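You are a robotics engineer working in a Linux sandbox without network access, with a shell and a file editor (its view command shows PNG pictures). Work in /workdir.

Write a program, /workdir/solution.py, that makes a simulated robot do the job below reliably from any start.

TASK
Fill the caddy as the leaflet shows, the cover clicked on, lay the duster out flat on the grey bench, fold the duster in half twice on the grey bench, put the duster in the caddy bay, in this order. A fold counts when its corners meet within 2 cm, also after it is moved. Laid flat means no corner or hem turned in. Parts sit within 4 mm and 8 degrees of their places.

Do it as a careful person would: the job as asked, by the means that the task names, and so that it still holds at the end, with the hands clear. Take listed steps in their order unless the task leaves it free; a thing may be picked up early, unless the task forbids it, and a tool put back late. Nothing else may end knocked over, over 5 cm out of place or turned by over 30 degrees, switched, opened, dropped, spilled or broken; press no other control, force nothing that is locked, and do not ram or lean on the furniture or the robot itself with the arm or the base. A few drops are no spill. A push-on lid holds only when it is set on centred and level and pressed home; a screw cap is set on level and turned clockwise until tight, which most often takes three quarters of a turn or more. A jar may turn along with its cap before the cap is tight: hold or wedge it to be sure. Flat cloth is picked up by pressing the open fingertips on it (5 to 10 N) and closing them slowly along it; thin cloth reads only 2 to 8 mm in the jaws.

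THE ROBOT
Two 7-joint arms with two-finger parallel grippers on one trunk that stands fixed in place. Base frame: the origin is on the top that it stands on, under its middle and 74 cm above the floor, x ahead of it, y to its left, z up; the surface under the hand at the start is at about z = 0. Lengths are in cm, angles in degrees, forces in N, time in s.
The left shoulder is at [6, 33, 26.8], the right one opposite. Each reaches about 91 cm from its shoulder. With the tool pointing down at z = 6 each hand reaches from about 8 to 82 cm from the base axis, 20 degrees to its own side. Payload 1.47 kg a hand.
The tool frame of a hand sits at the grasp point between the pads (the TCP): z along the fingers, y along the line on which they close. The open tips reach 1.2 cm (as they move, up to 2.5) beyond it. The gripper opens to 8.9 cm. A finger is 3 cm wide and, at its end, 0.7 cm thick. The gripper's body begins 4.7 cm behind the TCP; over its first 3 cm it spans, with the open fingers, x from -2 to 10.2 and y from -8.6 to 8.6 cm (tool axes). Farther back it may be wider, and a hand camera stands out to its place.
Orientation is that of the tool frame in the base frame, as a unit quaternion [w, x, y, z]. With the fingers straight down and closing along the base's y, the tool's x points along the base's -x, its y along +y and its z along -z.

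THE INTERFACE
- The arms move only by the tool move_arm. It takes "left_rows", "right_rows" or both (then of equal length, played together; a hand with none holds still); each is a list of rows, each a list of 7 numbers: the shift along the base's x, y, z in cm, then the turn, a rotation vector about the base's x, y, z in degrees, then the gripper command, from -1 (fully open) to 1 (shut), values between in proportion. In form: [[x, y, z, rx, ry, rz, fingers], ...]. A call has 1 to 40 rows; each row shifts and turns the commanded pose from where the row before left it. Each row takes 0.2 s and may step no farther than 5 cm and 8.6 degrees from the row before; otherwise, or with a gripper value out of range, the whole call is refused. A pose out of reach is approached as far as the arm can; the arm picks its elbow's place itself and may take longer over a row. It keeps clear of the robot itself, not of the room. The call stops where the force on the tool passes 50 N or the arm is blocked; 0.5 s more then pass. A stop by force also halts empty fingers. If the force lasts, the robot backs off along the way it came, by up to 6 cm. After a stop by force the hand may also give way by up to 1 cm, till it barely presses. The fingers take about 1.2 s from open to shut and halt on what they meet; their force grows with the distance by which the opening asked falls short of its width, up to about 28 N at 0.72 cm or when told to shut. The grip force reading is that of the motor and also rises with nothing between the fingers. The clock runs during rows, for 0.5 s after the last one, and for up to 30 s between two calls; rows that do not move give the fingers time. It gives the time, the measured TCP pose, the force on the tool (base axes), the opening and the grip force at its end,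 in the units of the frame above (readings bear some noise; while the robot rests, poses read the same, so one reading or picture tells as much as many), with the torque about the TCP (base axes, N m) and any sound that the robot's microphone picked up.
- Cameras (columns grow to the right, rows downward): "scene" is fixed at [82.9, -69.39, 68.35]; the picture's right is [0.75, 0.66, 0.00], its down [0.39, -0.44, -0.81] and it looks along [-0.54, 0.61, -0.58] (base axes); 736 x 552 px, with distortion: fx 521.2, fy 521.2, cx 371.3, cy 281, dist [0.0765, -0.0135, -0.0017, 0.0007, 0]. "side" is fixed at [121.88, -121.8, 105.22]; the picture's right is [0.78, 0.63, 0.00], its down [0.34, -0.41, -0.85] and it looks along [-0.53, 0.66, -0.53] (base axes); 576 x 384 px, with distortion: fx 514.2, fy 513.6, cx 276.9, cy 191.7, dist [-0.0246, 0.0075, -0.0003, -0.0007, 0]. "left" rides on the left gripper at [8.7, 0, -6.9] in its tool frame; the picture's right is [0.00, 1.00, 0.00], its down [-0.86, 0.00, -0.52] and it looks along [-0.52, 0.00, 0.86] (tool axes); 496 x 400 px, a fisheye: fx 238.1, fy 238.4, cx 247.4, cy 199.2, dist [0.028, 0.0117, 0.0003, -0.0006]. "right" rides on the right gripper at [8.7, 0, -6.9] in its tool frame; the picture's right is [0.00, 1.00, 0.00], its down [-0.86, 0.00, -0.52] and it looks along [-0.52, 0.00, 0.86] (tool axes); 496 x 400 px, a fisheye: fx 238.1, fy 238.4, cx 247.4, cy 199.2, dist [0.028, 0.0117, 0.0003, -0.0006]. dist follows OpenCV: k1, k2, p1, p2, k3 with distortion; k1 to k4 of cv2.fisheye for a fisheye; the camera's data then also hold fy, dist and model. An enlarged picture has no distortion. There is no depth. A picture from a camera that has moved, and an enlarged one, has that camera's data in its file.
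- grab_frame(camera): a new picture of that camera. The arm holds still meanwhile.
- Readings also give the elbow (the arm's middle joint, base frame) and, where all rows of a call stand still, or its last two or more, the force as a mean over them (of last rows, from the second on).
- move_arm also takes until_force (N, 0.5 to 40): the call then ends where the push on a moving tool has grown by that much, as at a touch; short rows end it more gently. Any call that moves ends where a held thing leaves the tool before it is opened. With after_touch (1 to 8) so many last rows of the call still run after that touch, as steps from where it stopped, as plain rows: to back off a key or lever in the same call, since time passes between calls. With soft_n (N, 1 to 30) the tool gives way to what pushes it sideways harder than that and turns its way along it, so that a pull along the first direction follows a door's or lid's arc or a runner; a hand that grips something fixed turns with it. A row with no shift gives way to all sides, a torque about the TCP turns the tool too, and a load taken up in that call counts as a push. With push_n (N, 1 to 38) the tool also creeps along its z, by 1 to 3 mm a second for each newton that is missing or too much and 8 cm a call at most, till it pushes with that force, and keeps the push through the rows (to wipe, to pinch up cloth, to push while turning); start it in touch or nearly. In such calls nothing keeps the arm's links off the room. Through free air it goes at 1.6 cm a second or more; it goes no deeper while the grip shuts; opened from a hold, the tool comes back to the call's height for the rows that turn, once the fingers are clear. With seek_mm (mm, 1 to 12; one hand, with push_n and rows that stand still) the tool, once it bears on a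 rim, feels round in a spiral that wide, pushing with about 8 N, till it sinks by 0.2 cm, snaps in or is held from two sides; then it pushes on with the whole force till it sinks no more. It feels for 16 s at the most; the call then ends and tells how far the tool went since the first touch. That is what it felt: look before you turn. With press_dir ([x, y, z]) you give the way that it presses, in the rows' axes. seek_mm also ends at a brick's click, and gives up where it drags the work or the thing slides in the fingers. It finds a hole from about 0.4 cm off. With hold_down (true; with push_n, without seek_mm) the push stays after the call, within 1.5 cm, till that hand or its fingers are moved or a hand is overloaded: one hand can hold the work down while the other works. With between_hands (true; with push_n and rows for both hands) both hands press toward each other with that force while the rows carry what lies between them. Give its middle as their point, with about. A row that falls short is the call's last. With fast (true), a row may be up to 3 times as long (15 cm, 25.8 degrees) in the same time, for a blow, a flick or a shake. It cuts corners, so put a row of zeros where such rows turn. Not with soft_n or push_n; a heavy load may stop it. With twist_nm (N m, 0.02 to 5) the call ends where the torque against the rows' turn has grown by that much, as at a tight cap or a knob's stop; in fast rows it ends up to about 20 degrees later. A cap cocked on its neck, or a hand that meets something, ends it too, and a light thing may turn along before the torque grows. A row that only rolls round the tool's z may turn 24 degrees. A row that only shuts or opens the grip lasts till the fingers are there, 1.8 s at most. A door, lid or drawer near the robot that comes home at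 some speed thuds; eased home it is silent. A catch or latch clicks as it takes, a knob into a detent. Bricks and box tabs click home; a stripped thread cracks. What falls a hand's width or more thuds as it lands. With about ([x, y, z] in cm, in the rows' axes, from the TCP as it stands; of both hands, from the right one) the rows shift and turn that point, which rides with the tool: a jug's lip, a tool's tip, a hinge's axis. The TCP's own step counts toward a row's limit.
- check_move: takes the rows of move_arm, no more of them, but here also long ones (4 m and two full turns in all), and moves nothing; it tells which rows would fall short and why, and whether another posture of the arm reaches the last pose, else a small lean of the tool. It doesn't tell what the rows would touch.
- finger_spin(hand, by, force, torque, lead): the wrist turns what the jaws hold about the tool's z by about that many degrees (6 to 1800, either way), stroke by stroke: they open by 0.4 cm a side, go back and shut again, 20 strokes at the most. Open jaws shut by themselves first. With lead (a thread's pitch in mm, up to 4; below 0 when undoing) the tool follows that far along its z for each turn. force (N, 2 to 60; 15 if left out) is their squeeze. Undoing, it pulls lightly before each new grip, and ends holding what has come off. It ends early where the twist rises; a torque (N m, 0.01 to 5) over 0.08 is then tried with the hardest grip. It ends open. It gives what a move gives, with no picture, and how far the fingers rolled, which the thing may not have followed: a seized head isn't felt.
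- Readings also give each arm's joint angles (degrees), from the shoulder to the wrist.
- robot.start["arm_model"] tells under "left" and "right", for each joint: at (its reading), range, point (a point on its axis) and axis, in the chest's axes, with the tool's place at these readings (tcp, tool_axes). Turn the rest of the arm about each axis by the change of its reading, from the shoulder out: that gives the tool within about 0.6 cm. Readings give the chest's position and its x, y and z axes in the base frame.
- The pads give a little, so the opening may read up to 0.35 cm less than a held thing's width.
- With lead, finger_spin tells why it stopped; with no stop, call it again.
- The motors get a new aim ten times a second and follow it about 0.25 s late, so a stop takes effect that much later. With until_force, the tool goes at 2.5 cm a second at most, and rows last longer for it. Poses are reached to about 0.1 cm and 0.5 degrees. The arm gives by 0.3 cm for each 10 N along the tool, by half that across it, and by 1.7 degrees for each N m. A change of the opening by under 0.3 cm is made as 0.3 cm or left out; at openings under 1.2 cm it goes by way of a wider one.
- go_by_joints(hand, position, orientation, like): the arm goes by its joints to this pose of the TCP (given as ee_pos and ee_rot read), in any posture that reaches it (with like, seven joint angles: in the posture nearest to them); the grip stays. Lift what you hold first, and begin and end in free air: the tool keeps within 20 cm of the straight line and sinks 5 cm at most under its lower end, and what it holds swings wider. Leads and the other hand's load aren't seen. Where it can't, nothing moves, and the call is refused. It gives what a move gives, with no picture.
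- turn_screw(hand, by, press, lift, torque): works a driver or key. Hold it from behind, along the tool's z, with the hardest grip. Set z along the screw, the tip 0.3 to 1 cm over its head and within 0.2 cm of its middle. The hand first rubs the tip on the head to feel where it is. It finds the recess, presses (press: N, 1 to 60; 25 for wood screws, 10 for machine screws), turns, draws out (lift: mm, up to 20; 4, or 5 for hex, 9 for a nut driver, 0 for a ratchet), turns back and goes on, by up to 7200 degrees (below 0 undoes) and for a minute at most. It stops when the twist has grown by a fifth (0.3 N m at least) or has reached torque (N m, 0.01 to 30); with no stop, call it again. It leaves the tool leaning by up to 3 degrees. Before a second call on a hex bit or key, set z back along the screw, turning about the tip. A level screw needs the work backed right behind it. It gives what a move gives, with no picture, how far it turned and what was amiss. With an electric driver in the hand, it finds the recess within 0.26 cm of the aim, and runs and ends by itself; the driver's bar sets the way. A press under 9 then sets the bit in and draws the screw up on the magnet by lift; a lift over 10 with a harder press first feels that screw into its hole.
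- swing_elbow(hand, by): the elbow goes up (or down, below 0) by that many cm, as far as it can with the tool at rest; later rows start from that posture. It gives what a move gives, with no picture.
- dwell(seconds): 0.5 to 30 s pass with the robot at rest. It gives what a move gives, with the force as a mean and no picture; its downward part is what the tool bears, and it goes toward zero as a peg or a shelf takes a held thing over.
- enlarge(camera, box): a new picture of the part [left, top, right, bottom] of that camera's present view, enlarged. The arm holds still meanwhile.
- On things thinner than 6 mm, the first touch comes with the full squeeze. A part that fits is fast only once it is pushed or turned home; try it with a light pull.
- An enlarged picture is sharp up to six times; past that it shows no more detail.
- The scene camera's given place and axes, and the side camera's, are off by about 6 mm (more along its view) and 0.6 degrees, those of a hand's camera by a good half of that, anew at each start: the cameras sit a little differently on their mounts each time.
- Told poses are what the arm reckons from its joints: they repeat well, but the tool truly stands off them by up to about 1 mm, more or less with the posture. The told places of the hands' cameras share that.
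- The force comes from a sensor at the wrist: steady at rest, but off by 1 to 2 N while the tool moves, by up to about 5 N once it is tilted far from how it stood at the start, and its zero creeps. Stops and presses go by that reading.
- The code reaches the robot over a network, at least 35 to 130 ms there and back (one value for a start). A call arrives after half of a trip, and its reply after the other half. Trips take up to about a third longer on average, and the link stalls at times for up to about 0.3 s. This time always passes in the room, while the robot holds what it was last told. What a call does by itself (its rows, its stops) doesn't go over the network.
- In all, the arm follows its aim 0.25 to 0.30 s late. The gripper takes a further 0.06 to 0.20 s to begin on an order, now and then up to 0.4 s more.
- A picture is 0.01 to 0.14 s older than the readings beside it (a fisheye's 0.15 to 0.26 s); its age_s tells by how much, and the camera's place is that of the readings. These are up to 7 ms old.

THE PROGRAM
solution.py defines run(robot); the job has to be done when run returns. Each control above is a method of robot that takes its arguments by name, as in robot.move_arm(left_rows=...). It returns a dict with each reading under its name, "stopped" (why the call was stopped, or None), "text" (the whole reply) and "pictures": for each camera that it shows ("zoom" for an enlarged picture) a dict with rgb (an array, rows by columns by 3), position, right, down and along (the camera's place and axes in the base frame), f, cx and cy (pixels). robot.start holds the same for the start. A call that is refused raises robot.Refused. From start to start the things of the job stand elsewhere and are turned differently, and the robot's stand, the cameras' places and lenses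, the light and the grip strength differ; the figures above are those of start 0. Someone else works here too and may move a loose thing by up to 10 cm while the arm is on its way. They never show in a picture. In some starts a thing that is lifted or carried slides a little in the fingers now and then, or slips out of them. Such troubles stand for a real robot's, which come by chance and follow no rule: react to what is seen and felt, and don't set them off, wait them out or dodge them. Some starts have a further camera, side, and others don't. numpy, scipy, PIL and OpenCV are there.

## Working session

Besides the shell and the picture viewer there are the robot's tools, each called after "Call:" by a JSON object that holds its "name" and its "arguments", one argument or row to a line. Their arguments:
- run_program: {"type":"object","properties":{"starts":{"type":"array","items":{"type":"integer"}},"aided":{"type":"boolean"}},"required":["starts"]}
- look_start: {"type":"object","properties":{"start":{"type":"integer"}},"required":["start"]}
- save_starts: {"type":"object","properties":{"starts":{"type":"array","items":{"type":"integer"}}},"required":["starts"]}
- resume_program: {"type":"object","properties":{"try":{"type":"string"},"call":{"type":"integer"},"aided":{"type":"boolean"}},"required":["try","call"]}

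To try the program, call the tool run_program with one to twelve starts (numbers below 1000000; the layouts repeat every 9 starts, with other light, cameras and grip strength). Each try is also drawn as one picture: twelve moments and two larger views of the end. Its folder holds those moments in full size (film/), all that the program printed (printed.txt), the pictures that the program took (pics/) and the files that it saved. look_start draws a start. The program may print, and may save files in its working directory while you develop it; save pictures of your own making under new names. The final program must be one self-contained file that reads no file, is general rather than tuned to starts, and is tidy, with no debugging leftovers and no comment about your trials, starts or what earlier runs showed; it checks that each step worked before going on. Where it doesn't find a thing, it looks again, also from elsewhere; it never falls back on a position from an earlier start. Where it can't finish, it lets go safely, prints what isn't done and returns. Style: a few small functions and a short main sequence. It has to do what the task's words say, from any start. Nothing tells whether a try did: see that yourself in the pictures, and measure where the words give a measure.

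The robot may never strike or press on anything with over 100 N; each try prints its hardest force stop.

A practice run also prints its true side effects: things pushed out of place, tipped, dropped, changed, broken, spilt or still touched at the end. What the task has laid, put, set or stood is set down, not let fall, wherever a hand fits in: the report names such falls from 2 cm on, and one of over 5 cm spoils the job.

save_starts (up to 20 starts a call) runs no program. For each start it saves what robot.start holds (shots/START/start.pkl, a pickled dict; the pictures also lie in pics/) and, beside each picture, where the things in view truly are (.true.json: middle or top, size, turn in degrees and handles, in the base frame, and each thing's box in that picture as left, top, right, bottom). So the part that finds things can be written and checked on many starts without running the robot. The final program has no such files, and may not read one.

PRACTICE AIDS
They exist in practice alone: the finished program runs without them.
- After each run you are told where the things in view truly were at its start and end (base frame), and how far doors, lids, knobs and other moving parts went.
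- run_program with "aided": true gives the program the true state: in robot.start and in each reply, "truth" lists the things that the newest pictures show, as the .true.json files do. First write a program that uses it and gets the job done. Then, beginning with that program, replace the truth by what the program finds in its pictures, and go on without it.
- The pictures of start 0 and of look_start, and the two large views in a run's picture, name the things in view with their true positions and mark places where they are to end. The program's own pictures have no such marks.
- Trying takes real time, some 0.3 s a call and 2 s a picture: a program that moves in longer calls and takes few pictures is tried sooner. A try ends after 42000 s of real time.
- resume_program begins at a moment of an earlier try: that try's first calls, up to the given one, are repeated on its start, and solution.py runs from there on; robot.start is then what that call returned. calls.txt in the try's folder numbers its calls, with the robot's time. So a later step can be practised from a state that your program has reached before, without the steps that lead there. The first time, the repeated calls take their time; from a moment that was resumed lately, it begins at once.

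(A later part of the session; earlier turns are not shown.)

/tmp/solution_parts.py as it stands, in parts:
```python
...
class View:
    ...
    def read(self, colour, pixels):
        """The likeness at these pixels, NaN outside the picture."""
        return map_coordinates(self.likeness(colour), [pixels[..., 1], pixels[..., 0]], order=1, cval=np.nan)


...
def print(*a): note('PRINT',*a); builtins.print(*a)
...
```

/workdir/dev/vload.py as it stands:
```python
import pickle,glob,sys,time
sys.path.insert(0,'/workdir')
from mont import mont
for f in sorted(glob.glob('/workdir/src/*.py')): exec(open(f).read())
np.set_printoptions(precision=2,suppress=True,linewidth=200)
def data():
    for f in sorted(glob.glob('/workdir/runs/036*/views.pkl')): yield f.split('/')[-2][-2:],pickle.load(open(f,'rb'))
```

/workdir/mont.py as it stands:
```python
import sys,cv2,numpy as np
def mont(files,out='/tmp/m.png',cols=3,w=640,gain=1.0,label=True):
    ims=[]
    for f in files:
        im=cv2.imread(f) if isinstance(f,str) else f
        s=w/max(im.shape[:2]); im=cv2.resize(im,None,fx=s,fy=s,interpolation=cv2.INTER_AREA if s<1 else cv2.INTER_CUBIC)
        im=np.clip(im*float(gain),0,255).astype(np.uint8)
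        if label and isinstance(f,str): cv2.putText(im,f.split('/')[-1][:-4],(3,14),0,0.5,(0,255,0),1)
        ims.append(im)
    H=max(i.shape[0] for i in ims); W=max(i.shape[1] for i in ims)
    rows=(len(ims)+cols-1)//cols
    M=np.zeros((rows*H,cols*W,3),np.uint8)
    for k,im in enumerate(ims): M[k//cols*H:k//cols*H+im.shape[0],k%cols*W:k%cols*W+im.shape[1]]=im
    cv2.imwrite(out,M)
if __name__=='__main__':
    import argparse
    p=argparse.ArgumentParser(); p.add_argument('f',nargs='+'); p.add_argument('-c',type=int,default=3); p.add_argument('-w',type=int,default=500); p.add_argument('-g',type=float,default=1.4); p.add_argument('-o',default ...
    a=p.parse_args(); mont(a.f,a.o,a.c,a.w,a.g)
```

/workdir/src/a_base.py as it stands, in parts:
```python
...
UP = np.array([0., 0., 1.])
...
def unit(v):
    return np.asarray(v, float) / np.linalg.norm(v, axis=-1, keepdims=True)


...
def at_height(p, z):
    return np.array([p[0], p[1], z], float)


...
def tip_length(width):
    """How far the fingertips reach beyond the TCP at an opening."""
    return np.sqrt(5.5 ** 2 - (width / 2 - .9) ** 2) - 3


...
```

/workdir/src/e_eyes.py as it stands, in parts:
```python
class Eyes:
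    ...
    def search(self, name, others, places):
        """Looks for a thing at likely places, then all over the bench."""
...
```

```bash
cd /workdir && cat > dev/ev.py <<'EOF'
# python3 dev/ev.py GLOB : table of pinches
exec(open('/workdir/dev/vload.py').read())
def rows(g):
    for d in sorted(glob.glob('/workdir/runs/'+g)):
        try: E=pickle.load(open(d+'/events.pkl','rb'))
        except FileNotFoundError: continue
        for i,e in enumerate(E):
            if e['kind']!='pinch' or not e['truth']: continue
            nxt=E[i+1] if i+1<len(E) else None
            lay=nxt if nxt and nxt['kind']=='lay' else None
            see=next((x for x in E[i+1:] if x['kind']=='see'),None)
            C=np.array(e['truth']['own_corners'])
            for h,path in e['stroke'].items():
                inward=unit(at_height(path[0][0]-path[1][0],0)); w=path[2][2]
                tip=path[2][0]+tip_length(w)*path[2][1][:,2]; outer=tip-inward*w/2
                k=np.linalg.norm((C-outer)[:,:2],axis=1).argmin(); off=outer-C[k]
                r=dict(s=d[-2:],n=e['n'],h=h[0],par=e['par'],k=k,cz=C[k,2],a=off@inward,b=abs(off@np.cross(UP,inward)),w=e['w'][h],laid=bool(lay),open=e['truth']['lies_open'],len=len(path),tilt=np.degrees(np.arccos(-path[2][1][2,2])),z=e['pose'][h][0][2],layers=e['layers'])
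                if lay and see and see['truth']:
                    p=lay['stroke'][h]; end=p[-4][0]+tip_length(0)*p[-4][1][:,2]; ahead=unit(at_height(p[-4][0]-p[-5][0],0)) 
                    c=np.array(see['truth']['own_corners'][k]); r['fwd']=(c-end)@ahead; r['ez']=c[2]; r['after']=see['truth']['lies_open']
                yield r
if __name__=='__main__':
    R=list(rows(sys.argv[1]))
    for r in sorted(R,key=lambda r:(r['len'],r['par']['PINCH'],r['par']['BITE'],r['a'])):
        if r['open']>float(sys.argv[2]) and r['len']!=99:
            print(r['s'],r['n'],r['h'],'L%d'%r['len'],*r['par'].values(),'| o%.2f a%.2f b%.1f cz%.1f t%.0f w%.2f'%(r['open'],r['a'],r['b'],r['cz'],r['tilt'],r['w']),'fwd %.1f z%.1f'%(r['fwd'],r['ez']) if 'fwd' in r else '--')
EOF
python3 dev/ev.py '048*' 0.8
```

```text
54 484 r L11 3.4 0.4 35 3 | o0.99 a0.08 b2.7 cz0.3 t0 w0.59 fwd 3.6 z1.1
62 566 r L11 3.4 0.4 35 3 | o1.00 a0.14 b2.9 cz0.3 t0 w0.45 fwd 3.4 z1.5
54 458 r L11 3.4 0.4 35 3 | o0.99 a0.16 b6.1 cz0.3 t0 w0.53 --
58 567 l L11 3.4 0.4 35 3 | o1.00 a0.16 b5.8 cz0.4 t0 w0.43 --
54 458 l L11 3.4 0.4 35 3 | o0.99 a0.25 b6.0 cz0.3 t0 w0.38 --
58 567 r L11 3.4 0.4 35 3 | o1.00 a0.28 b6.1 cz0.8 t0 w0.43 --
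58 593 l L11 3.4 0.4 35 3 | o0.99 a0.31 b5.6 cz0.3 t0 w0.65 --
62 566 l L11 3.4 0.4 35 3 | o1.00 a0.41 b2.7 cz0.3 t24 w0.28 fwd 2.5 z0.9
54 484 l L11 3.4 0.4 35 3 | o0.99 a0.44 b2.4 cz0.3 t0 w0.45 fwd 4.1 z1.4
58 593 r L11 3.4 0.4 35 3 | o0.99 a0.49 b5.6 cz0.5 t0 w0.65 --
54 256 l L21 2.8 0.3 45 4 | o0.82 a-4.53 b0.3 cz1.4 t24 w0.59 fwd -2.8 z2.2
54 256 r L21 2.8 0.3 45 4 | o0.82 a-2.08 b2.1 cz2.2 t0 w0.80 fwd -1.7 z1.9
56 488 l L21 2.8 0.3 35 4 | o0.99 a-0.08 b1.5 cz0.3 t0 w2.80 --
57 371 l L21 2.8 0.3 25 3 | o0.87 a-0.03 b1.7 cz0.3 t12 w0.38 --
50 543 r L21 2.8 0.3 35 2 | o0.99 a-0.02 b1.7 cz0.3 t0 w0.38 --
56 507 r L21 2.8 0.3 35 3 | o0.98 a0.05 b1.5 cz0.3 t12 w0.35 fwd 2.8 z0.3
56 507 l L21 2.8 0.3 35 3 | o0.98 a0.09 b1.4 cz0.3 t0 w0.38 fwd 1.8 z0.7
57 426 r L21 2.8 0.3 25 3 | o0.82 a0.10 b1.8 cz0.3 t0 w0.45 fwd 2.0 z0.3
56 335 l L21 2.8 0.3 35 2 | o0.81 a0.11 b1.5 cz0.4 t12 w2.76 --
52 550 r L21 2.8 0.3 35 3 | o0.86 a0.12 b1.8 cz0.3 t0 w0.45 fwd 3.5 z0.3
56 488 r L21 2.8 0.3 35 4 | o0.99 a0.13 b1.7 cz0.3 t12 w2.80 --
57 371 r L21 2.8 0.3 25 3 | o0.87 a0.14 b1.7 cz0.3 t0 w0.32 --
50 543 l L21 2.8 0.3 35 2 | o0.99 a0.15 b1.5 cz1.1 t12 w0.38 --
55 431 r L21 2.8 0.3 35 2 | o1.00 a0.16 b1.7 cz0.3 t0 w0.51 fwd 2.3 z0.9
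51 548 l L21 2.8 0.3 25 2 | o0.88 a0.17 b1.7 cz0.3 t12 w0.43 --
55 431 l L21 2.8 0.3 35 2 | o1.00 a0.19 b1.5 cz0.3 t24 w0.35 fwd 2.7 z1.2
51 548 r L21 2.8 0.3 25 2 | o0.88 a0.20 b1.6 cz0.3 t0 w0.31 --
57 426 l L21 2.8 0.3 25 3 | o0.82 a0.21 b1.6 cz0.3 t12 w0.35 fwd 3.3 z0.7
51 641 r L21 2.8 0.3 45 3 | o0.84 a0.22 b1.8 cz0.5 t0 w2.79 --
55 485 r L21 2.8 0.3 35 3 | o1.00 a0.23 b1.8 cz0.3 t0 w0.40 --
52 550 l L21 2.8 0.3 35 3 | o0.86 a0.23 b1.7 cz0.6 t12 w0.40 fwd 5.2 z0.3
52 469 l L21 2.8 0.3 35 4 | o0.84 a0.24 b1.7 cz0.3 t0 w0.47 fwd 4.9 z0.3
56 335 r L21 2.8 0.3 35 2 | o0.81 a0.25 b1.5 cz0.3 t12 w2.80 --
55 344 r L21 2.8 0.3 25 3 | o0.85 a0.26 b1.7 cz0.6 t0 w0.35 --
56 461 l L21 2.8 0.3 25 4 | o1.00 a0.26 b1.3 cz0.3 t12 w2.83 --
59 457 l L21 2.8 0.3 35 4 | o1.00 a0.27 b1.5 cz0.3 t0 w2.77 --
65 366 r L21 2.8 0.3 35 3 | o1.00 a0.28 b1.7 cz0.4 t12 w0.71 fwd 0.7 z0.3
59 432 r L21 2.8 0.3 35 2 | o1.00 a0.28 b1.7 cz0.4 t0 w0.82 --
55 485 l L21 2.8 0.3 35 3 | o1.00 a0.29 b1.5 cz0.3 t12 w0.35 --
51 641 l L21 2.8 0.3 45 3 | o0.84 a0.29 b1.4 cz0.5 t12 w2.79 --
55 344 l L21 2.8 0.3 25 3 | o0.85 a0.31 b1.6 cz0.3 t0 w0.35 --
59 432 l L21 2.8 0.3 35 2 | o1.00 a0.31 b1.5 cz0.3 t0 w0.27 --
55 399 r L21 2.8 0.3 45 4 | o1.00 a0.32 b1.8 cz0.3 t0 w0.32 fwd 2.9 z0.8
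65 366 l L21 2.8 0.3 35 3 | o1.00 a0.32 b1.7 cz1.1 t12 w0.48 fwd 3.7 z0.5
58 393 l L21 2.8 0.3 35 4 | o1.00 a0.35 b1.4 cz0.3 t12 w0.27 --
55 399 l L21 2.8 0.3 45 4 | o1.00 a0.36 b1.6 cz0.3 t12 w0.32 fwd 4.2 z0.7
56 461 r L21 2.8 0.3 25 4 | o1.00 a0.38 b1.6 cz0.3 t12 w2.76 --
59 621 r L21 2.8 0.3 35 4 | o0.84 a0.39 b1.6 cz0.3 t0 w2.77 --
52 469 r L21 2.8 0.3 35 4 | o0.84 a0.40 b1.6 cz0.7 t0 w0.45 fwd 4.2 z0.3
59 457 r L21 2.8 0.3 35 4 | o1.00 a0.45 b1.6 cz0.3 t0 w2.77 --
59 621 l L21 2.8 0.3 35 4 | o0.84 a0.48 b1.5 cz0.3 t12 w2.77 --
58 393 r L21 2.8 0.3 35 4 | o1.00 a0.52 b1.7 cz0.7 t12 w0.35 --
52 525 r L21 2.8 0.6 35 2 | o0.87 a0.29 b1.9 cz0.3 t0 w0.40 --
55 312 l L21 2.8 0.6 35 2 | o0.82 a0.31 b1.6 cz0.3 t24 w0.35 fwd -2.3 z1.2
65 288 l L21 2.8 0.6 35 2 | o0.97 a0.39 b1.6 cz0.6 t12 w2.79 --
65 469 r L21 2.8 0.6 35 2 | o1.00 a0.42 b1.7 cz0.3 t0 w2.79 --
65 469 l L21 2.8 0.6 35 2 | o1.00 a0.43 b1.6 cz0.8 t12 w2.75 --
51 667 l L21 2.8 0.6 35 4 | o0.83 a0.43 b1.6 cz0.5 t12 w0.37 --
57 315 r L21 2.8 0.6 35 2 | o0.90 a0.47 b1.8 cz0.3 t12 w2.82 --
59 563 l L21 2.8 0.6 35 2 | o0.81 a0.47 b1.6 cz0.3 t0 w2.77 --
52 502 r L21 2.8 0.6 35 4 | o0.86 a0.48 b1.7 cz0.3 t0 w2.80 --
55 312 r L21 2.8 0.6 35 2 | o0.82 a0.48 b1.6 cz0.4 t12 w0.40 fwd -2.4 z3.4
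57 276 l L21 2.8 0.6 25 4 | o0.83 a0.48 b1.4 cz0.3 t0 w0.51 fwd 0.0 z0.3
55 462 l L21 2.8 0.6 35 4 | o1.00 a0.49 b1.7 cz0.3 t12 w2.80 --
65 531 r L21 2.8 0.6 35 4 | o0.87 a0.52 b1.7 cz0.3 t0 w2.75 --
52 525 l L21 2.8 0.6 35 2 | o0.87 a0.52 b1.6 cz0.6 t0 w0.45 --
54 288 l L21 2.8 0.6 25 4 | o0.86 a0.54 b1.5 cz0.3 t0 w2.76 --
51 667 r L21 2.8 0.6 35 4 | o0.83 a0.56 b1.8 cz0.3 t0 w0.40 --
58 420 r L21 2.8 0.6 35 4 | o0.99 a0.57 b1.6 cz0.3 t12 w0.41 --
65 288 r L21 2.8 0.6 35 2 | o0.97 a0.57 b1.7 cz0.3 t0 w2.83 --
54 403 r L21 2.8 0.6 35 3 | o1.00 a0.58 b1.6 cz0.3 t12 w0.38 --
52 502 l L21 2.8 0.6 35 4 | o0.86 a0.59 b1.6 cz0.6 t0 w2.73 --
57 315 l L21 2.8 0.6 35 2 | o0.90 a0.59 b1.8 cz0.3 t0 w2.82 --
59 563 r L21 2.8 0.6 35 2 | o0.81 a0.61 b1.7 cz0.3 t0 w2.77 --
58 420 l L21 2.8 0.6 35 4 | o0.99 a0.61 b1.5 cz0.3 t12 w0.41 --
54 403 l L21 2.8 0.6 35 3 | o1.00 a0.63 b1.6 cz0.3 t12 w0.35 --
58 512 r L21 2.8 0.6 35 3 | o0.85 a0.64 b1.6 cz0.4 t0 w0.32 --
58 512 l L21 2.8 0.6 35 3 | o0.85 a0.65 b1.6 cz0.3 t0 w0.32 --
55 462 r L21 2.8 0.6 35 4 | o1.00 a0.66 b1.6 cz0.3 t0 w2.75 --
54 288 r L21 2.8 0.6 25 4 | o0.86 a0.69 b1.6 cz0.8 t12 w2.73 --
65 313 r L21 2.8 0.6 35 2 | o0.97 a0.72 b1.7 cz0.3 t0 w2.79 --
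65 531 l L21 2.8 0.6 35 4 | o0.87 a0.73 b1.5 cz0.3 t0 w2.75 --
65 313 l L21 2.8 0.6 35 2 | o0.97 a0.81 b1.4 cz0.9 t12 w2.75 --
57 276 r L21 2.8 0.6 25 4 | o0.83 a1.16 b1.4 cz0.6 t0 w0.35 fwd 4.9 z0.3
57 339 r L21 3.4 0.1 35 2 | o0.98 a-0.32 b1.8 cz0.3 t12 w0.48 fwd 4.7 z0.3
56 358 l L21 3.4 0.1 35 2 | o0.81 a-0.20 b1.4 cz0.3 t0 w0.38 fwd 3.1 z0.4
57 397 l L21 3.4 0.1 35 4 | o0.87 a-0.17 b1.6 cz0.3 t12 w0.45 fwd 3.6 z0.7
54 341 l L21 3.4 0.1 25 2 | o1.00 a-0.17 b1.8 cz0.3 t12 w0.45 fwd 4.7 z0.7
56 539 r L21 3.4 0.1 45 4 | o0.85 a-0.09 b1.4 cz1.4 t0 w0.45 fwd 2.7 z0.3
56 358 r L21 3.4 0.1 35 2 | o0.81 a-0.08 b1.6 cz0.3 t12 w0.38 fwd 2.9 z0.3
57 549 r L21 3.4 0.1 35 4 | o0.91 a-0.07 b1.8 cz0.3 t0 w0.45 fwd 3.4 z0.8
58 363 l L21 3.4 0.1 35 2 | o0.81 a0.00 b1.6 cz0.3 t0 w0.73 fwd 4.3 z0.9
65 559 l L21 3.4 0.1 35 2 | o0.86 a0.01 b1.6 cz0.3 t0 w0.63 fwd 2.8 z0.6
54 311 l L21 3.4 0.1 35 4 | o0.85 a0.01 b1.6 cz0.3 t0 w0.45 fwd 3.5 z1.1
59 480 l L21 3.4 0.1 35 2 | o0.99 a0.04 b1.6 cz0.5 t12 w0.39 fwd 3.0 z0.3
51 514 r L21 3.4 0.1 35 3 | o0.82 a0.04 b1.5 cz0.9 t0 w0.40 fwd 3.2 z0.3
65 559 r L21 3.4 0.1 35 2 | o0.86 a0.05 b1.6 cz0.3 t0 w0.61 fwd 3.1 z1.1
57 549 l L21 3.4 0.1 35 4 | o0.91 a0.05 b1.5 cz0.5 t0 w0.35 fwd 3.6 z0.7
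55 368 l L21 3.4 0.1 35 4 | o0.84 a0.06 b1.6 cz0.3 t0 w0.45 fwd 5.1 z0.9
59 480 r L21 3.4 0.1 35 2 | o0.99 a0.06 b1.6 cz0.4 t0 w0.43 fwd 4.9 z0.3
57 397 r L21 3.4 0.1 35 4 | o0.87 a0.07 b1.7 cz0.3 t0 w0.45 fwd 6.7 z0.3
54 311 r L21 3.4 0.1 35 4 | o0.85 a0.07 b1.6 cz0.7 t0 w0.59 fwd 3.7 z0.8
58 446 l L21 3.4 0.1 35 3 | o0.98 a0.08 b1.6 cz0.3 t12 w0.65 fwd 3.1 z0.5
58 446 r L21 3.4 0.1 35 3 | o0.98 a0.08 b1.7 cz0.4 t12 w0.43 fwd 4.3 z0.4
51 366 r L21 3.4 0.1 25 2 | o0.98 a0.09 b1.8 cz0.5 t0 w3.44 --
57 339 l L21 3.4 0.1 35 2 | o0.98 a0.09 b1.7 cz0.3 t0 w0.45 fwd 1.9 z0.3
54 341 r L21 3.4 0.1 25 2 | o1.00 a0.11 b1.6 cz0.4 t12 w0.45 fwd 3.0 z0.8
56 539 l L21 3.4 0.1 45 4 | o0.85 a0.12 b1.4 cz0.3 t0 w0.45 fwd 4.6 z0.3
58 534 l L21 3.4 0.1 35 3 | o0.83 a0.13 b1.6 cz0.3 t0 w0.68 fwd 3.0 z0.9
58 363 r L21 3.4 0.1 35 2 | o0.81 a0.15 b1.6 cz0.4 t0 w0.68 fwd 2.1 z0.9
56 571 r L21 3.4 0.1 35 2 | o0.88 a0.16 b1.5 cz0.3 t12 w0.38 --
51 366 l L21 3.4 0.1 25 2 | o0.98 a0.17 b1.6 cz0.3 t0 w3.35 --
58 534 r L21 3.4 0.1 35 3 | o0.83 a0.21 b1.6 cz0.4 t0 w0.49 fwd 2.6 z0.6
55 368 r L21 3.4 0.1 35 4 | o0.84 a0.26 b1.6 cz0.5 t0 w0.35 fwd 3.6 z0.6
56 571 l L21 3.4 0.1 35 2 | o0.88 a0.35 b1.4 cz0.3 t0 w0.53 --
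51 514 l L21 3.4 0.1 35 3 | o0.82 a0.38 b1.6 cz0.3 t12 w0.37 fwd 5.6 z0.3
56 427 r L21 3.4 0.4 35 2 | o0.84 a-0.02 b0.6 cz0.3 t12 w0.73 fwd 4.1 z0.3
65 261 r L21 3.4 0.4 35 2 | o0.96 a0.21 b1.6 cz0.3 t0 w0.36 --
51 334 r L21 3.4 0.4 35 2 | o0.81 a0.22 b1.8 cz0.4 t0 w0.37 fwd 3.9 z0.3
51 420 r L21 3.4 0.4 45 2 | o1.00 a0.27 b1.7 cz0.3 t0 w0.31 --
51 420 l L21 3.4 0.4 45 2 | o1.00 a0.27 b1.6 cz0.3 t0 w0.31 --
51 310 l L21 3.4 0.4 35 4 | o0.83 a0.29 b1.6 cz0.3 t24 w3.35 --
50 521 r L21 3.4 0.4 25 2 | o1.00 a0.29 b1.7 cz0.3 t0 w0.35 --
51 310 r L21 3.4 0.4 35 4 | o0.83 a0.32 b1.8 cz0.9 t0 w3.35 --
54 372 l L21 3.4 0.4 45 3 | o1.00 a0.33 b1.7 cz0.3 t12 w0.45 fwd 3.7 z0.5
57 520 r L21 3.4 0.4 45 4 | o0.91 a0.35 b1.7 cz0.3 t0 w3.36 --
65 402 r L21 3.4 0.4 45 4 | o0.98 a0.38 b1.6 cz0.3 t24 w0.53 fwd -3.2 z0.9
57 520 l L21 3.4 0.4 45 4 | o0.91 a0.38 b1.5 cz0.5 t0 w3.36 --
58 344 l L21 3.4 0.4 25 4 | o0.82 a0.39 b1.7 cz0.3 t0 w0.35 --
54 372 r L21 3.4 0.4 45 3 | o1.00 a0.41 b1.5 cz0.3 t12 w0.45 fwd 4.0 z0.5
65 438 r L21 3.4 0.4 25 3 | o0.87 a0.41 b1.6 cz0.8 t0 w0.61 fwd 4.4 z0.8
58 344 r L21 3.4 0.4 25 4 | o0.82 a0.41 b1.6 cz0.4 t0 w0.49 --
57 217 l L21 3.4 0.4 45 2 | o0.81 a0.42 b1.5 cz0.8 t0 w3.36 --
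55 290 r L21 3.4 0.4 25 3 | o0.82 a0.42 b1.7 cz0.7 t0 w3.44 --
51 334 l L21 3.4 0.4 35 2 | o0.81 a0.47 b1.6 cz0.3 t24 w0.37 fwd 3.7 z0.7
65 261 l L21 3.4 0.4 35 2 | o0.96 a0.48 b1.6 cz0.4 t12 w0.61 --
55 290 l L21 3.4 0.4 25 3 | o0.82 a0.49 b1.5 cz0.3 t24 w3.39 --
65 438 l L21 3.4 0.4 25 3 | o0.87 a0.50 b1.4 cz0.4 t0 w0.63 fwd 4.2 z0.3
51 388 r L21 3.4 0.4 35 4 | o0.98 a0.55 b1.6 cz0.4 t0 w0.47 fwd 3.8 z0.8
50 521 l L21 3.4 0.4 25 2 | o1.00 a0.55 b1.6 cz0.4 t0 w0.35 --
57 217 r L21 3.4 0.4 45 2 | o0.81 a0.55 b1.4 cz0.4 t0 w3.36 --
56 427 l L21 3.4 0.4 35 2 | o0.84 a0.58 b1.6 cz0.3 t0 w0.45 fwd 6.4 z0.4
65 402 l L21 3.4 0.4 45 4 | o0.98 a0.69 b1.3 cz0.4 t24 w0.48 fwd -3.7 z1.0
51 388 l L21 3.4 0.4 35 4 | o0.98 a0.71 b1.6 cz0.3 t0 w0.47 fwd 4.3 z0.3
52 584 r L21 4.0 0.2 35 2 | o0.85 a-3.40 b1.3 cz0.3 t0 w0.47 fwd -3.3 z0.3
52 584 l L21 4.0 0.2 35 2 | o0.85 a-0.90 b2.3 cz0.3 t0 w0.88 fwd 1.7 z0.3
65 498 r L21 4.0 0.2 35 4 | o1.00 a-0.04 b1.7 cz0.3 t0 w0.44 fwd -2.9 z1.2
57 457 r L21 4.0 0.2 35 2 | o0.91 a-0.02 b1.7 cz0.3 t0 w0.45 fwd 0.0 z0.3
65 595 r L21 4.0 0.2 35 4 | o0.96 a0.10 b1.7 cz0.3 t12 w0.44 --
62 405 l L21 4.0 0.2 35 2 | o0.82 a0.10 b1.8 cz0.3 t24 w0.45 fwd 5.5 z0.9
65 595 l L21 4.0 0.2 35 4 | o0.96 a0.10 b1.5 cz1.1 t0 w0.44 --
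65 334 r L21 4.0 0.2 35 3 | o0.97 a0.11 b1.7 cz0.3 t0 w0.40 fwd 3.2 z1.1
54 426 l L21 4.0 0.2 35 4 | o1.00 a0.12 b1.7 cz0.3 t12 w0.49 fwd 4.5 z1.2
56 301 l L21 4.0 0.2 35 2 | o1.00 a0.12 b1.5 cz0.5 t0 w0.49 --
57 240 l L21 4.0 0.2 35 2 | o0.82 a0.12 b1.7 cz0.7 t0 w0.48 fwd -0.1 z0.3
65 334 l L21 4.0 0.2 35 3 | o0.97 a0.12 b1.4 cz0.8 t12 w0.36 fwd 5.0 z0.3
56 301 r L21 4.0 0.2 35 2 | o1.00 a0.14 b1.7 cz0.3 t12 w0.38 --
56 390 r L21 4.0 0.2 35 2 | o0.89 a0.15 b1.6 cz0.3 t0 w0.53 --
59 588 l L21 4.0 0.2 35 2 | o0.81 a0.16 b1.6 cz0.5 t0 w0.47 fwd 1.2 z0.3
58 477 r L21 4.0 0.2 25 4 | o1.00 a0.19 b1.6 cz0.4 t12 w0.43 fwd -2.2 z1.2
54 426 r L21 4.0 0.2 35 4 | o1.00 a0.23 b1.6 cz0.3 t12 w0.45 fwd 4.9 z0.3
65 498 l L21 4.0 0.2 35 4 | o1.00 a0.23 b1.3 cz0.7 t0 w0.44 fwd -3.3 z1.0
59 588 r L21 4.0 0.2 35 2 | o0.81 a0.25 b1.7 cz0.3 t12 w0.47 fwd -1.8 z0.3
58 477 l L21 4.0 0.2 25 4 | o1.00 a0.30 b1.5 cz0.3 t12 w0.43 fwd -1.7 z1.4
59 398 l L21 4.0 0.2 35 4 | o1.00 a0.30 b1.6 cz0.6 t12 w0.47 fwd 4.5 z0.9
57 457 l L21 4.0 0.2 35 2 | o0.91 a0.33 b1.5 cz0.3 t12 w0.48 fwd 5.0 z0.3
56 390 l L21 4.0 0.2 35 2 | o0.89 a0.36 b1.3 cz0.3 t12 w0.38 --
59 398 r L21 4.0 0.2 35 4 | o1.00 a0.37 b1.5 cz0.3 t12 w0.43 fwd 5.3 z0.4
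62 405 r L21 4.0 0.2 35 2 | o0.82 a0.38 b1.5 cz0.4 t0 w0.48 fwd 4.7 z0.3
57 240 r L21 4.0 0.2 35 2 | o0.82 a0.52 b1.5 cz0.3 t0 w0.45 fwd 4.7 z0.6
```

```bash
cd /workdir; python3 dev/cv.py 048_start52,048_start57 ":" 8 235
```

```text
(no output)
```

View /tmp/m.png

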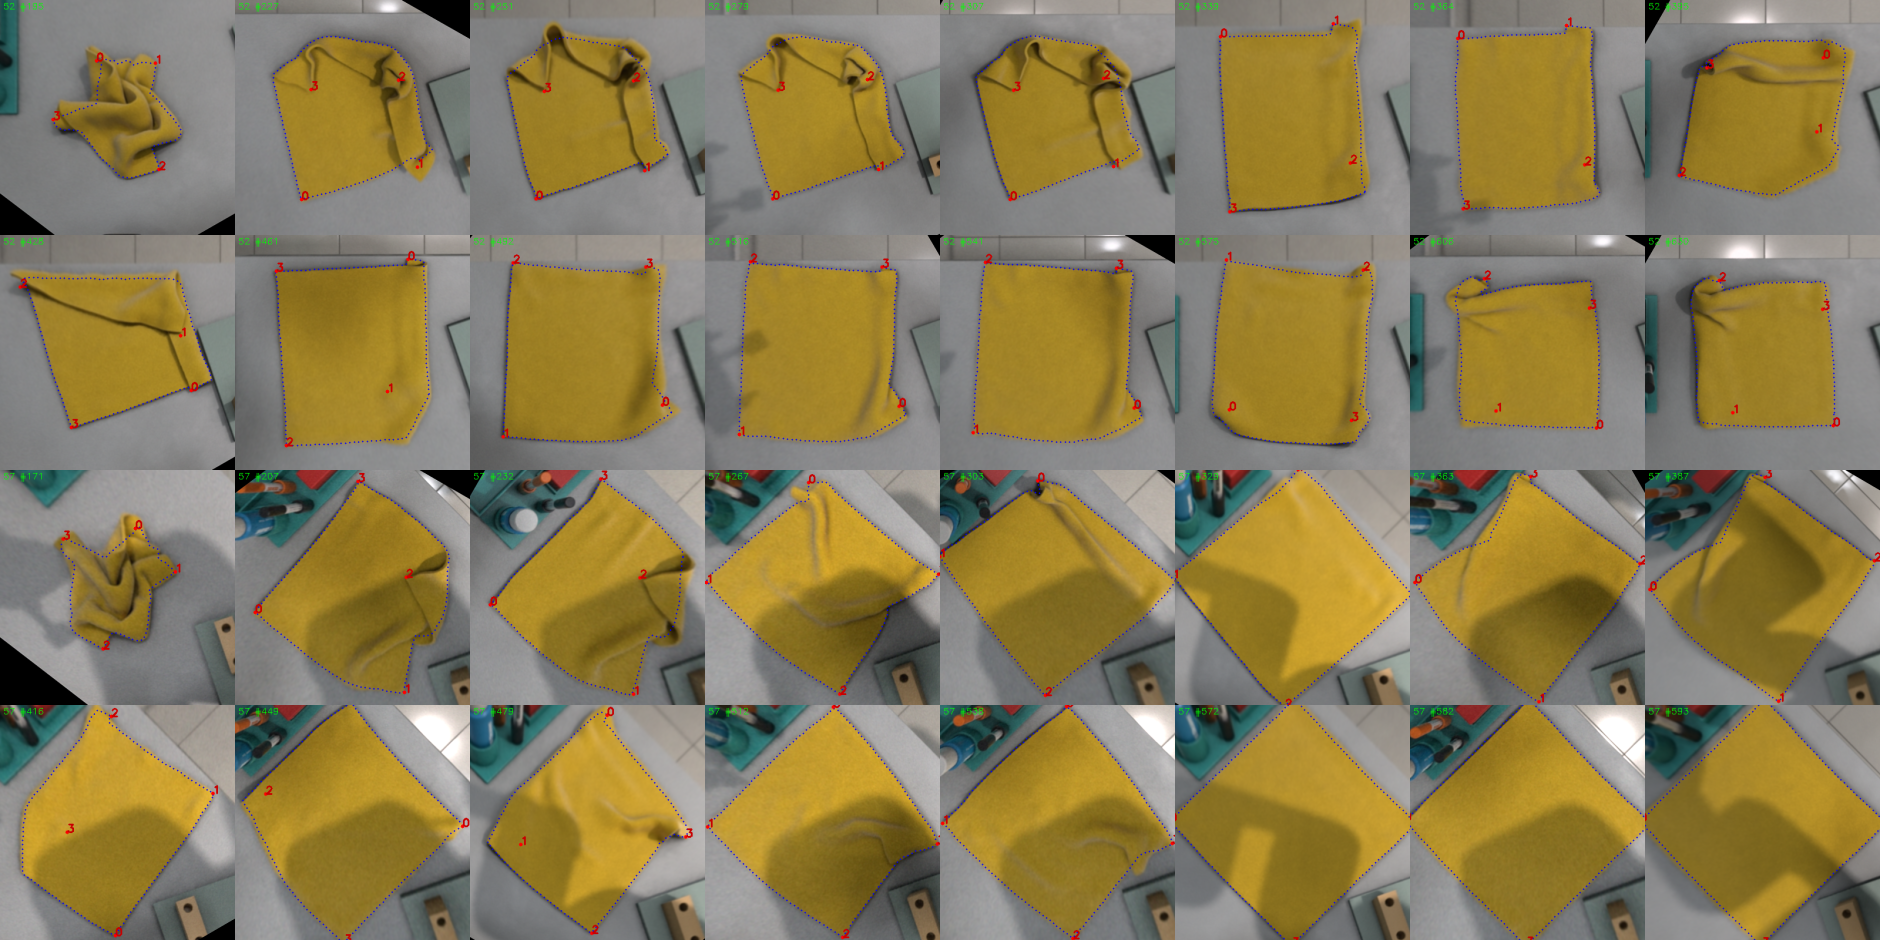

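```bash
cd /workdir && cat > dev/ev2.py <<'EOF'
# python3 dev/ev2.py GLOB : one line per spread pass
exec(open('/workdir/dev/vload.py').read())
import re
for d in sorted(glob.glob('/workdir/runs/'+sys.argv[1])):
    try: E=pickle.load(open(d+'/events.pkl','rb'))
    except FileNotFoundError: continue
    L=open(d+'/log.txt').read().split('\n')
    for i,e in enumerate(E[:-2]):
        if e['kind']!='pinch' or len(e['stroke'])<2 or E[i+1]['kind']!='lay' or len(e['stroke']['left'])<15: continue
        st=E[i+1]['stroke']; t=E[i+2]['truth']
        if not t or not e['truth']: continue
        C=np.array(e['truth']['own_corners']); D=np.array(t['own_corners']); ks=[]; off=[]
        for h,path in e['stroke'].items():
            inward=unit(at_height(path[0][0]-path[1][0],0)); w=path[2][2]
            outer=path[2][0]+tip_length(w)*path[2][1][:,2]-inward*w/2
            k=np.linalg.norm((C-outer)[:,:2],axis=1).argmin(); ks.append(k); off.append(np.linalg.norm((C[k]-outer)[:2]))
        tips={h:p[-4][0]+tip_length(0)*p[-4][1][:,2] for h,p in st.items()}
        mid=(tips['left']+tips['right'])/2; ahead=unit(at_height(st['left'][-4][0]-st['left'][-5][0],0)); side=np.cross(UP,ahead)
        loc=np.c_[(D-mid)@ahead,(D-mid)@side]; rest=sorted(set(range(4))-set(ks),key=lambda k:-loc[k,1])
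        f=[l for l in L if "'until_force': 2" in l and e['n']<int(re.search(r'#(\d+)',l)[1])<e['n']+8]
        F=re.findall(r'F\[([^\]]*)\]',f[0]) if f else []
        print(d[-2:],e['n'],'o%.2f'%e['truth']['lies_open'],'c%d%d'%tuple(ks),'off %.1f %.1f'%tuple(off),'sep %.1f'%np.linalg.norm(tips['left']-tips['right']),'F',*['%.0f'%np.linalg.norm(np.array(x.split(),float)[:2]) for x in F],'-> %.2f'%t['lies_open'],*['(%.0f,%.0f)'%tuple(loc[k]) for k in ks+rest])
EOF
python3 dev/ev2.py '048*'
```

```text
50 211 o0.29 c21 off 1.8 1.7 sep 16.6 F 2 1 -> 0.68 (-3,14) (-0,-10) (-17,18) (-21,-4)
50 456 o0.42 c31 off 7.1 2.4 sep 27.4 F 1 1 -> 0.48 (-6,9) (-2,-19) (-10,8) (-18,-5)
50 489 o0.48 c01 off 1.7 1.8 sep 19.1 F 2 1 -> 1.00 (6,15) (3,-14) (-22,19) (-26,-11)
51 277 o0.29 c21 off 1.6 1.7 sep 19.5 F 1 2 -> 0.83 (-2,17) (-1,-12) (-21,19) (-23,-11)
51 334 o0.81 c30 off 1.7 1.8 sep 25.3 F 1 1 -> 0.98 (4,15) (4,-15) (-26,15) (-25,-15)
51 388 o0.98 c21 off 1.7 1.7 sep 26.3 F 0 1 -> 1.00 (4,14) (4,-15) (-25,15) (-26,-15)
51 448 o0.36 c31 off 2.5 1.7 sep 17.7 F 0 1 -> 0.43 (2,10) (-2,-10) (-21,5) (0,4)
51 479 o0.43 c21 off 1.9 1.8 sep 19.9 F 2 2 -> 0.82 (5,13) (5,-6) (-25,14) (-18,-9)
51 514 o0.82 c32 off 1.6 1.5 sep 24.4 F 1 2 -> 0.88 (6,11) (3,-12) (-23,15) (-17,-10)
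51 572 o0.51 c02 off 5.6 1.7 sep 27.5 F 1 1 -> 0.49 (-4,14) (1,-17) (-17,6) (-16,-1)
51 604 o0.49 c01 off 4.4 2.2 sep 22.4 F 1 1 -> 0.84 (-1,7) (-0,-11) (-24,16) (-23,-14)
52 205 o0.29 c32 off 2.0 1.6 sep 14.4 F 5 5 -> 0.62 (-6,3) (-2,-11) (-25,2) (-16,-16)
52 317 o0.62 c01 off 1.7 3.8 sep 19.6 F 1 1 -> 0.79 (3,12) (5,-7) (-27,10) (-18,-10)
52 372 o0.78 c30 off 1.8 1.6 sep 21.5 F 10 10 -> 0.70 (-2,11) (-0,-9) (-20,15) (-13,-8)
52 403 o0.70 c21 off 1.7 4.5 sep 25.9 F 1 2 -> 0.67 (1,14) (-7,-14) (-23,5) (-17,-16)
52 437 o0.67 c30 off 1.6 2.5 sep 23.2 F 1 1 -> 0.84 (3,13) (5,-10) (-27,11) (-17,-6)
52 469 o0.84 c23 off 1.7 1.6 sep 23.6 F 2 2 -> 0.86 (5,11) (4,-11) (-25,13) (-19,-14)
52 550 o0.86 c12 off 1.7 1.8 sep 23.2 F 4 4 -> 0.85 (5,12) (4,-11) (-20,11) (-22,-9)
52 584 o0.85 c23 off 2.5 3.6 sep 21.4 F 5 5 -> 0.66 (2,10) (-3,-8) (-21,7) (-24,-10)
54 224 o0.29 c21 off 1.6 1.7 sep 19.7 F 1 2 -> 0.82 (-3,17) (-0,-12) (-18,16) (-22,-11)
54 256 o0.82 c21 off 4.5 2.9 sep 26.4 F 1 2 -> 0.86 (-3,13) (-2,-15) (-25,13) (-23,-17)
54 311 o0.85 c30 off 1.6 1.6 sep 26.2 F 1 1 -> 1.00 (3,15) (4,-15) (-26,15) (-26,-15)
54 341 o1.00 c21 off 1.8 1.6 sep 25.9 F 1 2 -> 1.00 (5,15) (3,-15) (-25,17) (-27,-13)
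54 372 o1.00 c30 off 1.7 1.6 sep 26.0 F 2 3 -> 1.00 (4,15) (4,-14) (-26,15) (-25,-15)
54 426 o1.00 c21 off 1.7 1.6 sep 26.1 F 2 2 -> 0.99 (4,15) (5,-14) (-25,15) (-25,-15)
55 257 o0.29 c32 off 1.9 1.6 sep 18.5 F 1 2 -> 0.82 (1,17) (3,-1) (-27,10) (-14,-16)
55 312 o0.82 c30 off 1.6 1.6 sep 22.9 F 6 6 -> 0.85 (-2,12) (-2,-15) (-24,11) (-22,-18)
55 368 o0.84 c21 off 1.6 1.7 sep 25.1 F 2 2 -> 1.00 (5,14) (4,-15) (-24,16) (-26,-14)
55 399 o1.00 c30 off 1.6 1.8 sep 25.1 F 2 2 -> 1.00 (4,14) (3,-15) (-25,16) (-26,-14)
55 431 o1.00 c21 off 1.5 1.7 sep 26.5 F 2 2 -> 1.00 (3,14) (2,-15) (-27,15) (-27,-15)
55 518 o0.24 c10 off 4.2 9.2 sep 14.4 F 8 8 -> 0.38 (-12,-6) (-5,1) (-10,13) (-10,-10)
56 232 o0.25 c01 off 1.6 11.2 sep 21.1 F 1 1 -> 0.54 (-14,14) (-12,-16) (5,13) (-8,0)
56 268 o0.54 c01 off 1.5 1.5 sep 26.3 F 1 1 -> 1.00 (5,14) (5,-15) (-25,15) (-25,-15)
56 358 o0.81 c23 off 1.4 1.6 sep 23.5 F 4 3 -> 0.89 (3,12) (3,-14) (-19,12) (-25,-15)
56 427 o0.84 c10 off 1.7 0.6 sep 21.8 F 2 2 -> 1.00 (6,15) (4,-14) (-23,17) (-25,-13)
56 507 o0.98 c03 off 1.4 1.5 sep 24.0 F 3 3 -> 0.85 (2,10) (3,-15) (-20,12) (-25,-15)
56 539 o0.85 c32 off 1.4 1.4 sep 22.1 F 7 6 -> 0.88 (5,10) (3,-14) (-22,17) (-26,-12)
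57 181 o0.29 c32 off 1.9 1.6 sep 18.3 F 1 1 -> 0.81 (1,17) (-3,-1) (-27,9) (-15,-17)
57 240 o0.82 c03 off 1.7 1.6 sep 22.3 F 1 1 -> 0.83 (-0,14) (5,-13) (-24,14) (-22,-15)
57 276 o0.83 c03 off 1.5 1.9 sep 24.7 F 1 1 -> 0.90 (0,14) (5,-15) (-21,16) (-25,-13)
57 339 o0.98 c32 off 1.7 1.8 sep 20.7 F 11 10 -> 0.87 (2,15) (5,-9) (-25,16) (-24,-14)
57 397 o0.87 c21 off 1.6 1.7 sep 21.8 F 8 8 -> 0.82 (4,12) (7,-10) (-16,3) (-22,-15)
57 426 o0.82 c10 off 1.6 1.8 sep 23.4 F 3 2 -> 0.91 (3,13) (2,-15) (-18,13) (-26,-15)
57 457 o0.91 c03 off 1.5 1.7 sep 22.7 F 5 4 -> 0.77 (5,10) (0,-14) (-21,5) (-23,-14)
57 489 o0.77 c03 off 1.3 1.7 sep 19.9 F 5 4 -> 0.91 (2,15) (2,-14) (-27,12) (-20,-17)
57 549 o0.91 c12 off 1.5 1.8 sep 25.8 F 1 1 -> 1.00 (4,15) (3,-15) (-26,15) (-26,-15)
58 255 o0.29 c12 off 1.7 1.6 sep 15.4 F 3 3 -> 0.66 (4,10) (-2,-12) (-15,1) (-23,-10)
58 313 o0.66 c12 off 3.1 4.3 sep 23.8 F 2 2 -> 0.82 (2,10) (-3,-14) (-22,16) (-22,-13)
58 363 o0.81 c03 off 1.6 1.6 sep 25.7 F 2 1 -> 1.00 (4,14) (2,-15) (-25,16) (-27,-13)
58 446 o0.98 c12 off 1.6 1.7 sep 25.2 F 2 2 -> 1.00 (3,15) (4,-14) (-27,14) (-25,-16)
58 477 o1.00 c03 off 1.5 1.6 sep 26.3 F 1 1 -> 0.85 (-2,15) (-2,-14) (-25,15) (-24,-15)
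58 534 o0.83 c12 off 1.6 1.6 sep 25.9 F 2 1 -> 1.00 (3,15) (3,-15) (-27,15) (-27,-15)
59 218 o0.29 c12 off 1.7 1.6 sep 15.3 F 3 2 -> 0.61 (5,9) (-0,-13) (-13,-1) (-22,-10)
59 253 o0.61 c10 off 3.8 8.0 sep 23.0 F 2 2 -> 0.47 (-1,14) (-10,-10) (-16,5) (-10,-14)
59 309 o0.46 c20 off 1.6 1.5 sep 27.5 F 0 1 -> 0.50 (-0,16) (1,-16) (-23,-2) (-5,-2)
59 367 o0.48 c30 off 1.8 1.6 sep 25.5 F 1 1 -> 1.00 (3,15) (4,-14) (-27,14) (-25,-16)
59 398 o1.00 c21 off 1.6 1.5 sep 26.6 F 2 2 -> 1.00 (5,15) (5,-14) (-25,14) (-24,-15)
59 480 o0.99 c10 off 1.6 1.6 sep 21.2 F 7 5 -> 0.79 (3,11) (5,-11) (-16,10) (-23,-15)
59 588 o0.81 c03 off 1.6 1.7 sep 21.3 F 9 8 -> 0.84 (1,12) (-2,-11) (-24,15) (-23,-14)
62 315 o0.29 c12 off 1.7 1.5 sep 20.6 F 1 2 -> 0.68 (3,13) (-2,-16) (-21,13) (-23,-7)
62 346 o0.68 c03 off 1.8 1.5 sep 17.2 F 2 3 -> 0.71 (5,10) (5,-11) (-25,10) (-21,-13)
62 377 o0.71 c10 off 1.8 1.5 sep 21.3 F 11 12 -> 0.82 (8,10) (1,-9) (-21,15) (-18,-5)
62 405 o0.82 c21 off 1.8 1.5 sep 21.8 F 9 10 -> 0.80 (6,9) (5,-12) (-23,11) (-19,-12)
62 469 o0.33 c03 off 1.7 5.3 sep 16.1 F 3 4 -> 0.27 (-1,10) (2,-4) (0,2) (-2,-11)
62 500 o0.27 c01 off 2.6 4.5 sep 21.6 F 2 2 -> 0.70 (-1,16) (-4,-12) (-19,12) (-17,-16)
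62 531 o0.70 c01 off 2.5 6.9 sep 24.0 F 1 1 -> 1.00 (3,16) (7,-13) (-27,12) (-22,-17)
65 230 o0.29 c32 off 2.1 1.5 sep 18.9 F 2 2 -> 0.96 (-1,16) (9,-11) (-26,10) (-19,-19)
65 334 o0.97 c01 off 1.4 1.7 sep 27.0 F 2 2 -> 1.00 (5,14) (3,-15) (-25,16) (-26,-13)
65 366 o1.00 c12 off 1.7 1.7 sep 24.7 F 2 1 -> 0.98 (4,13) (1,-15) (-25,17) (-28,-13)
65 402 o0.98 c32 off 1.5 1.7 sep 26.8 F 1 1 -> 0.87 (-4,14) (-3,-15) (-25,15) (-25,-15)
65 438 o0.87 c01 off 1.5 1.7 sep 25.9 F 2 1 -> 1.00 (4,14) (4,-15) (-25,14) (-25,-15)
65 498 o1.00 c32 off 1.4 1.7 sep 26.4 F 1 1 -> 0.87 (-3,14) (-3,-15) (-25,15) (-25,-15)
65 559 o0.86 c01 off 1.6 1.6 sep 26.2 F 2 1 -> 0.96 (3,15) (3,-15) (-21,13) (-26,-15)
65 625 o0.79 c23 off 1.6 2.0 sep 24.8 F 2 1 -> 0.98 (5,13) (4,-15) (-24,15) (-25,-14)
```

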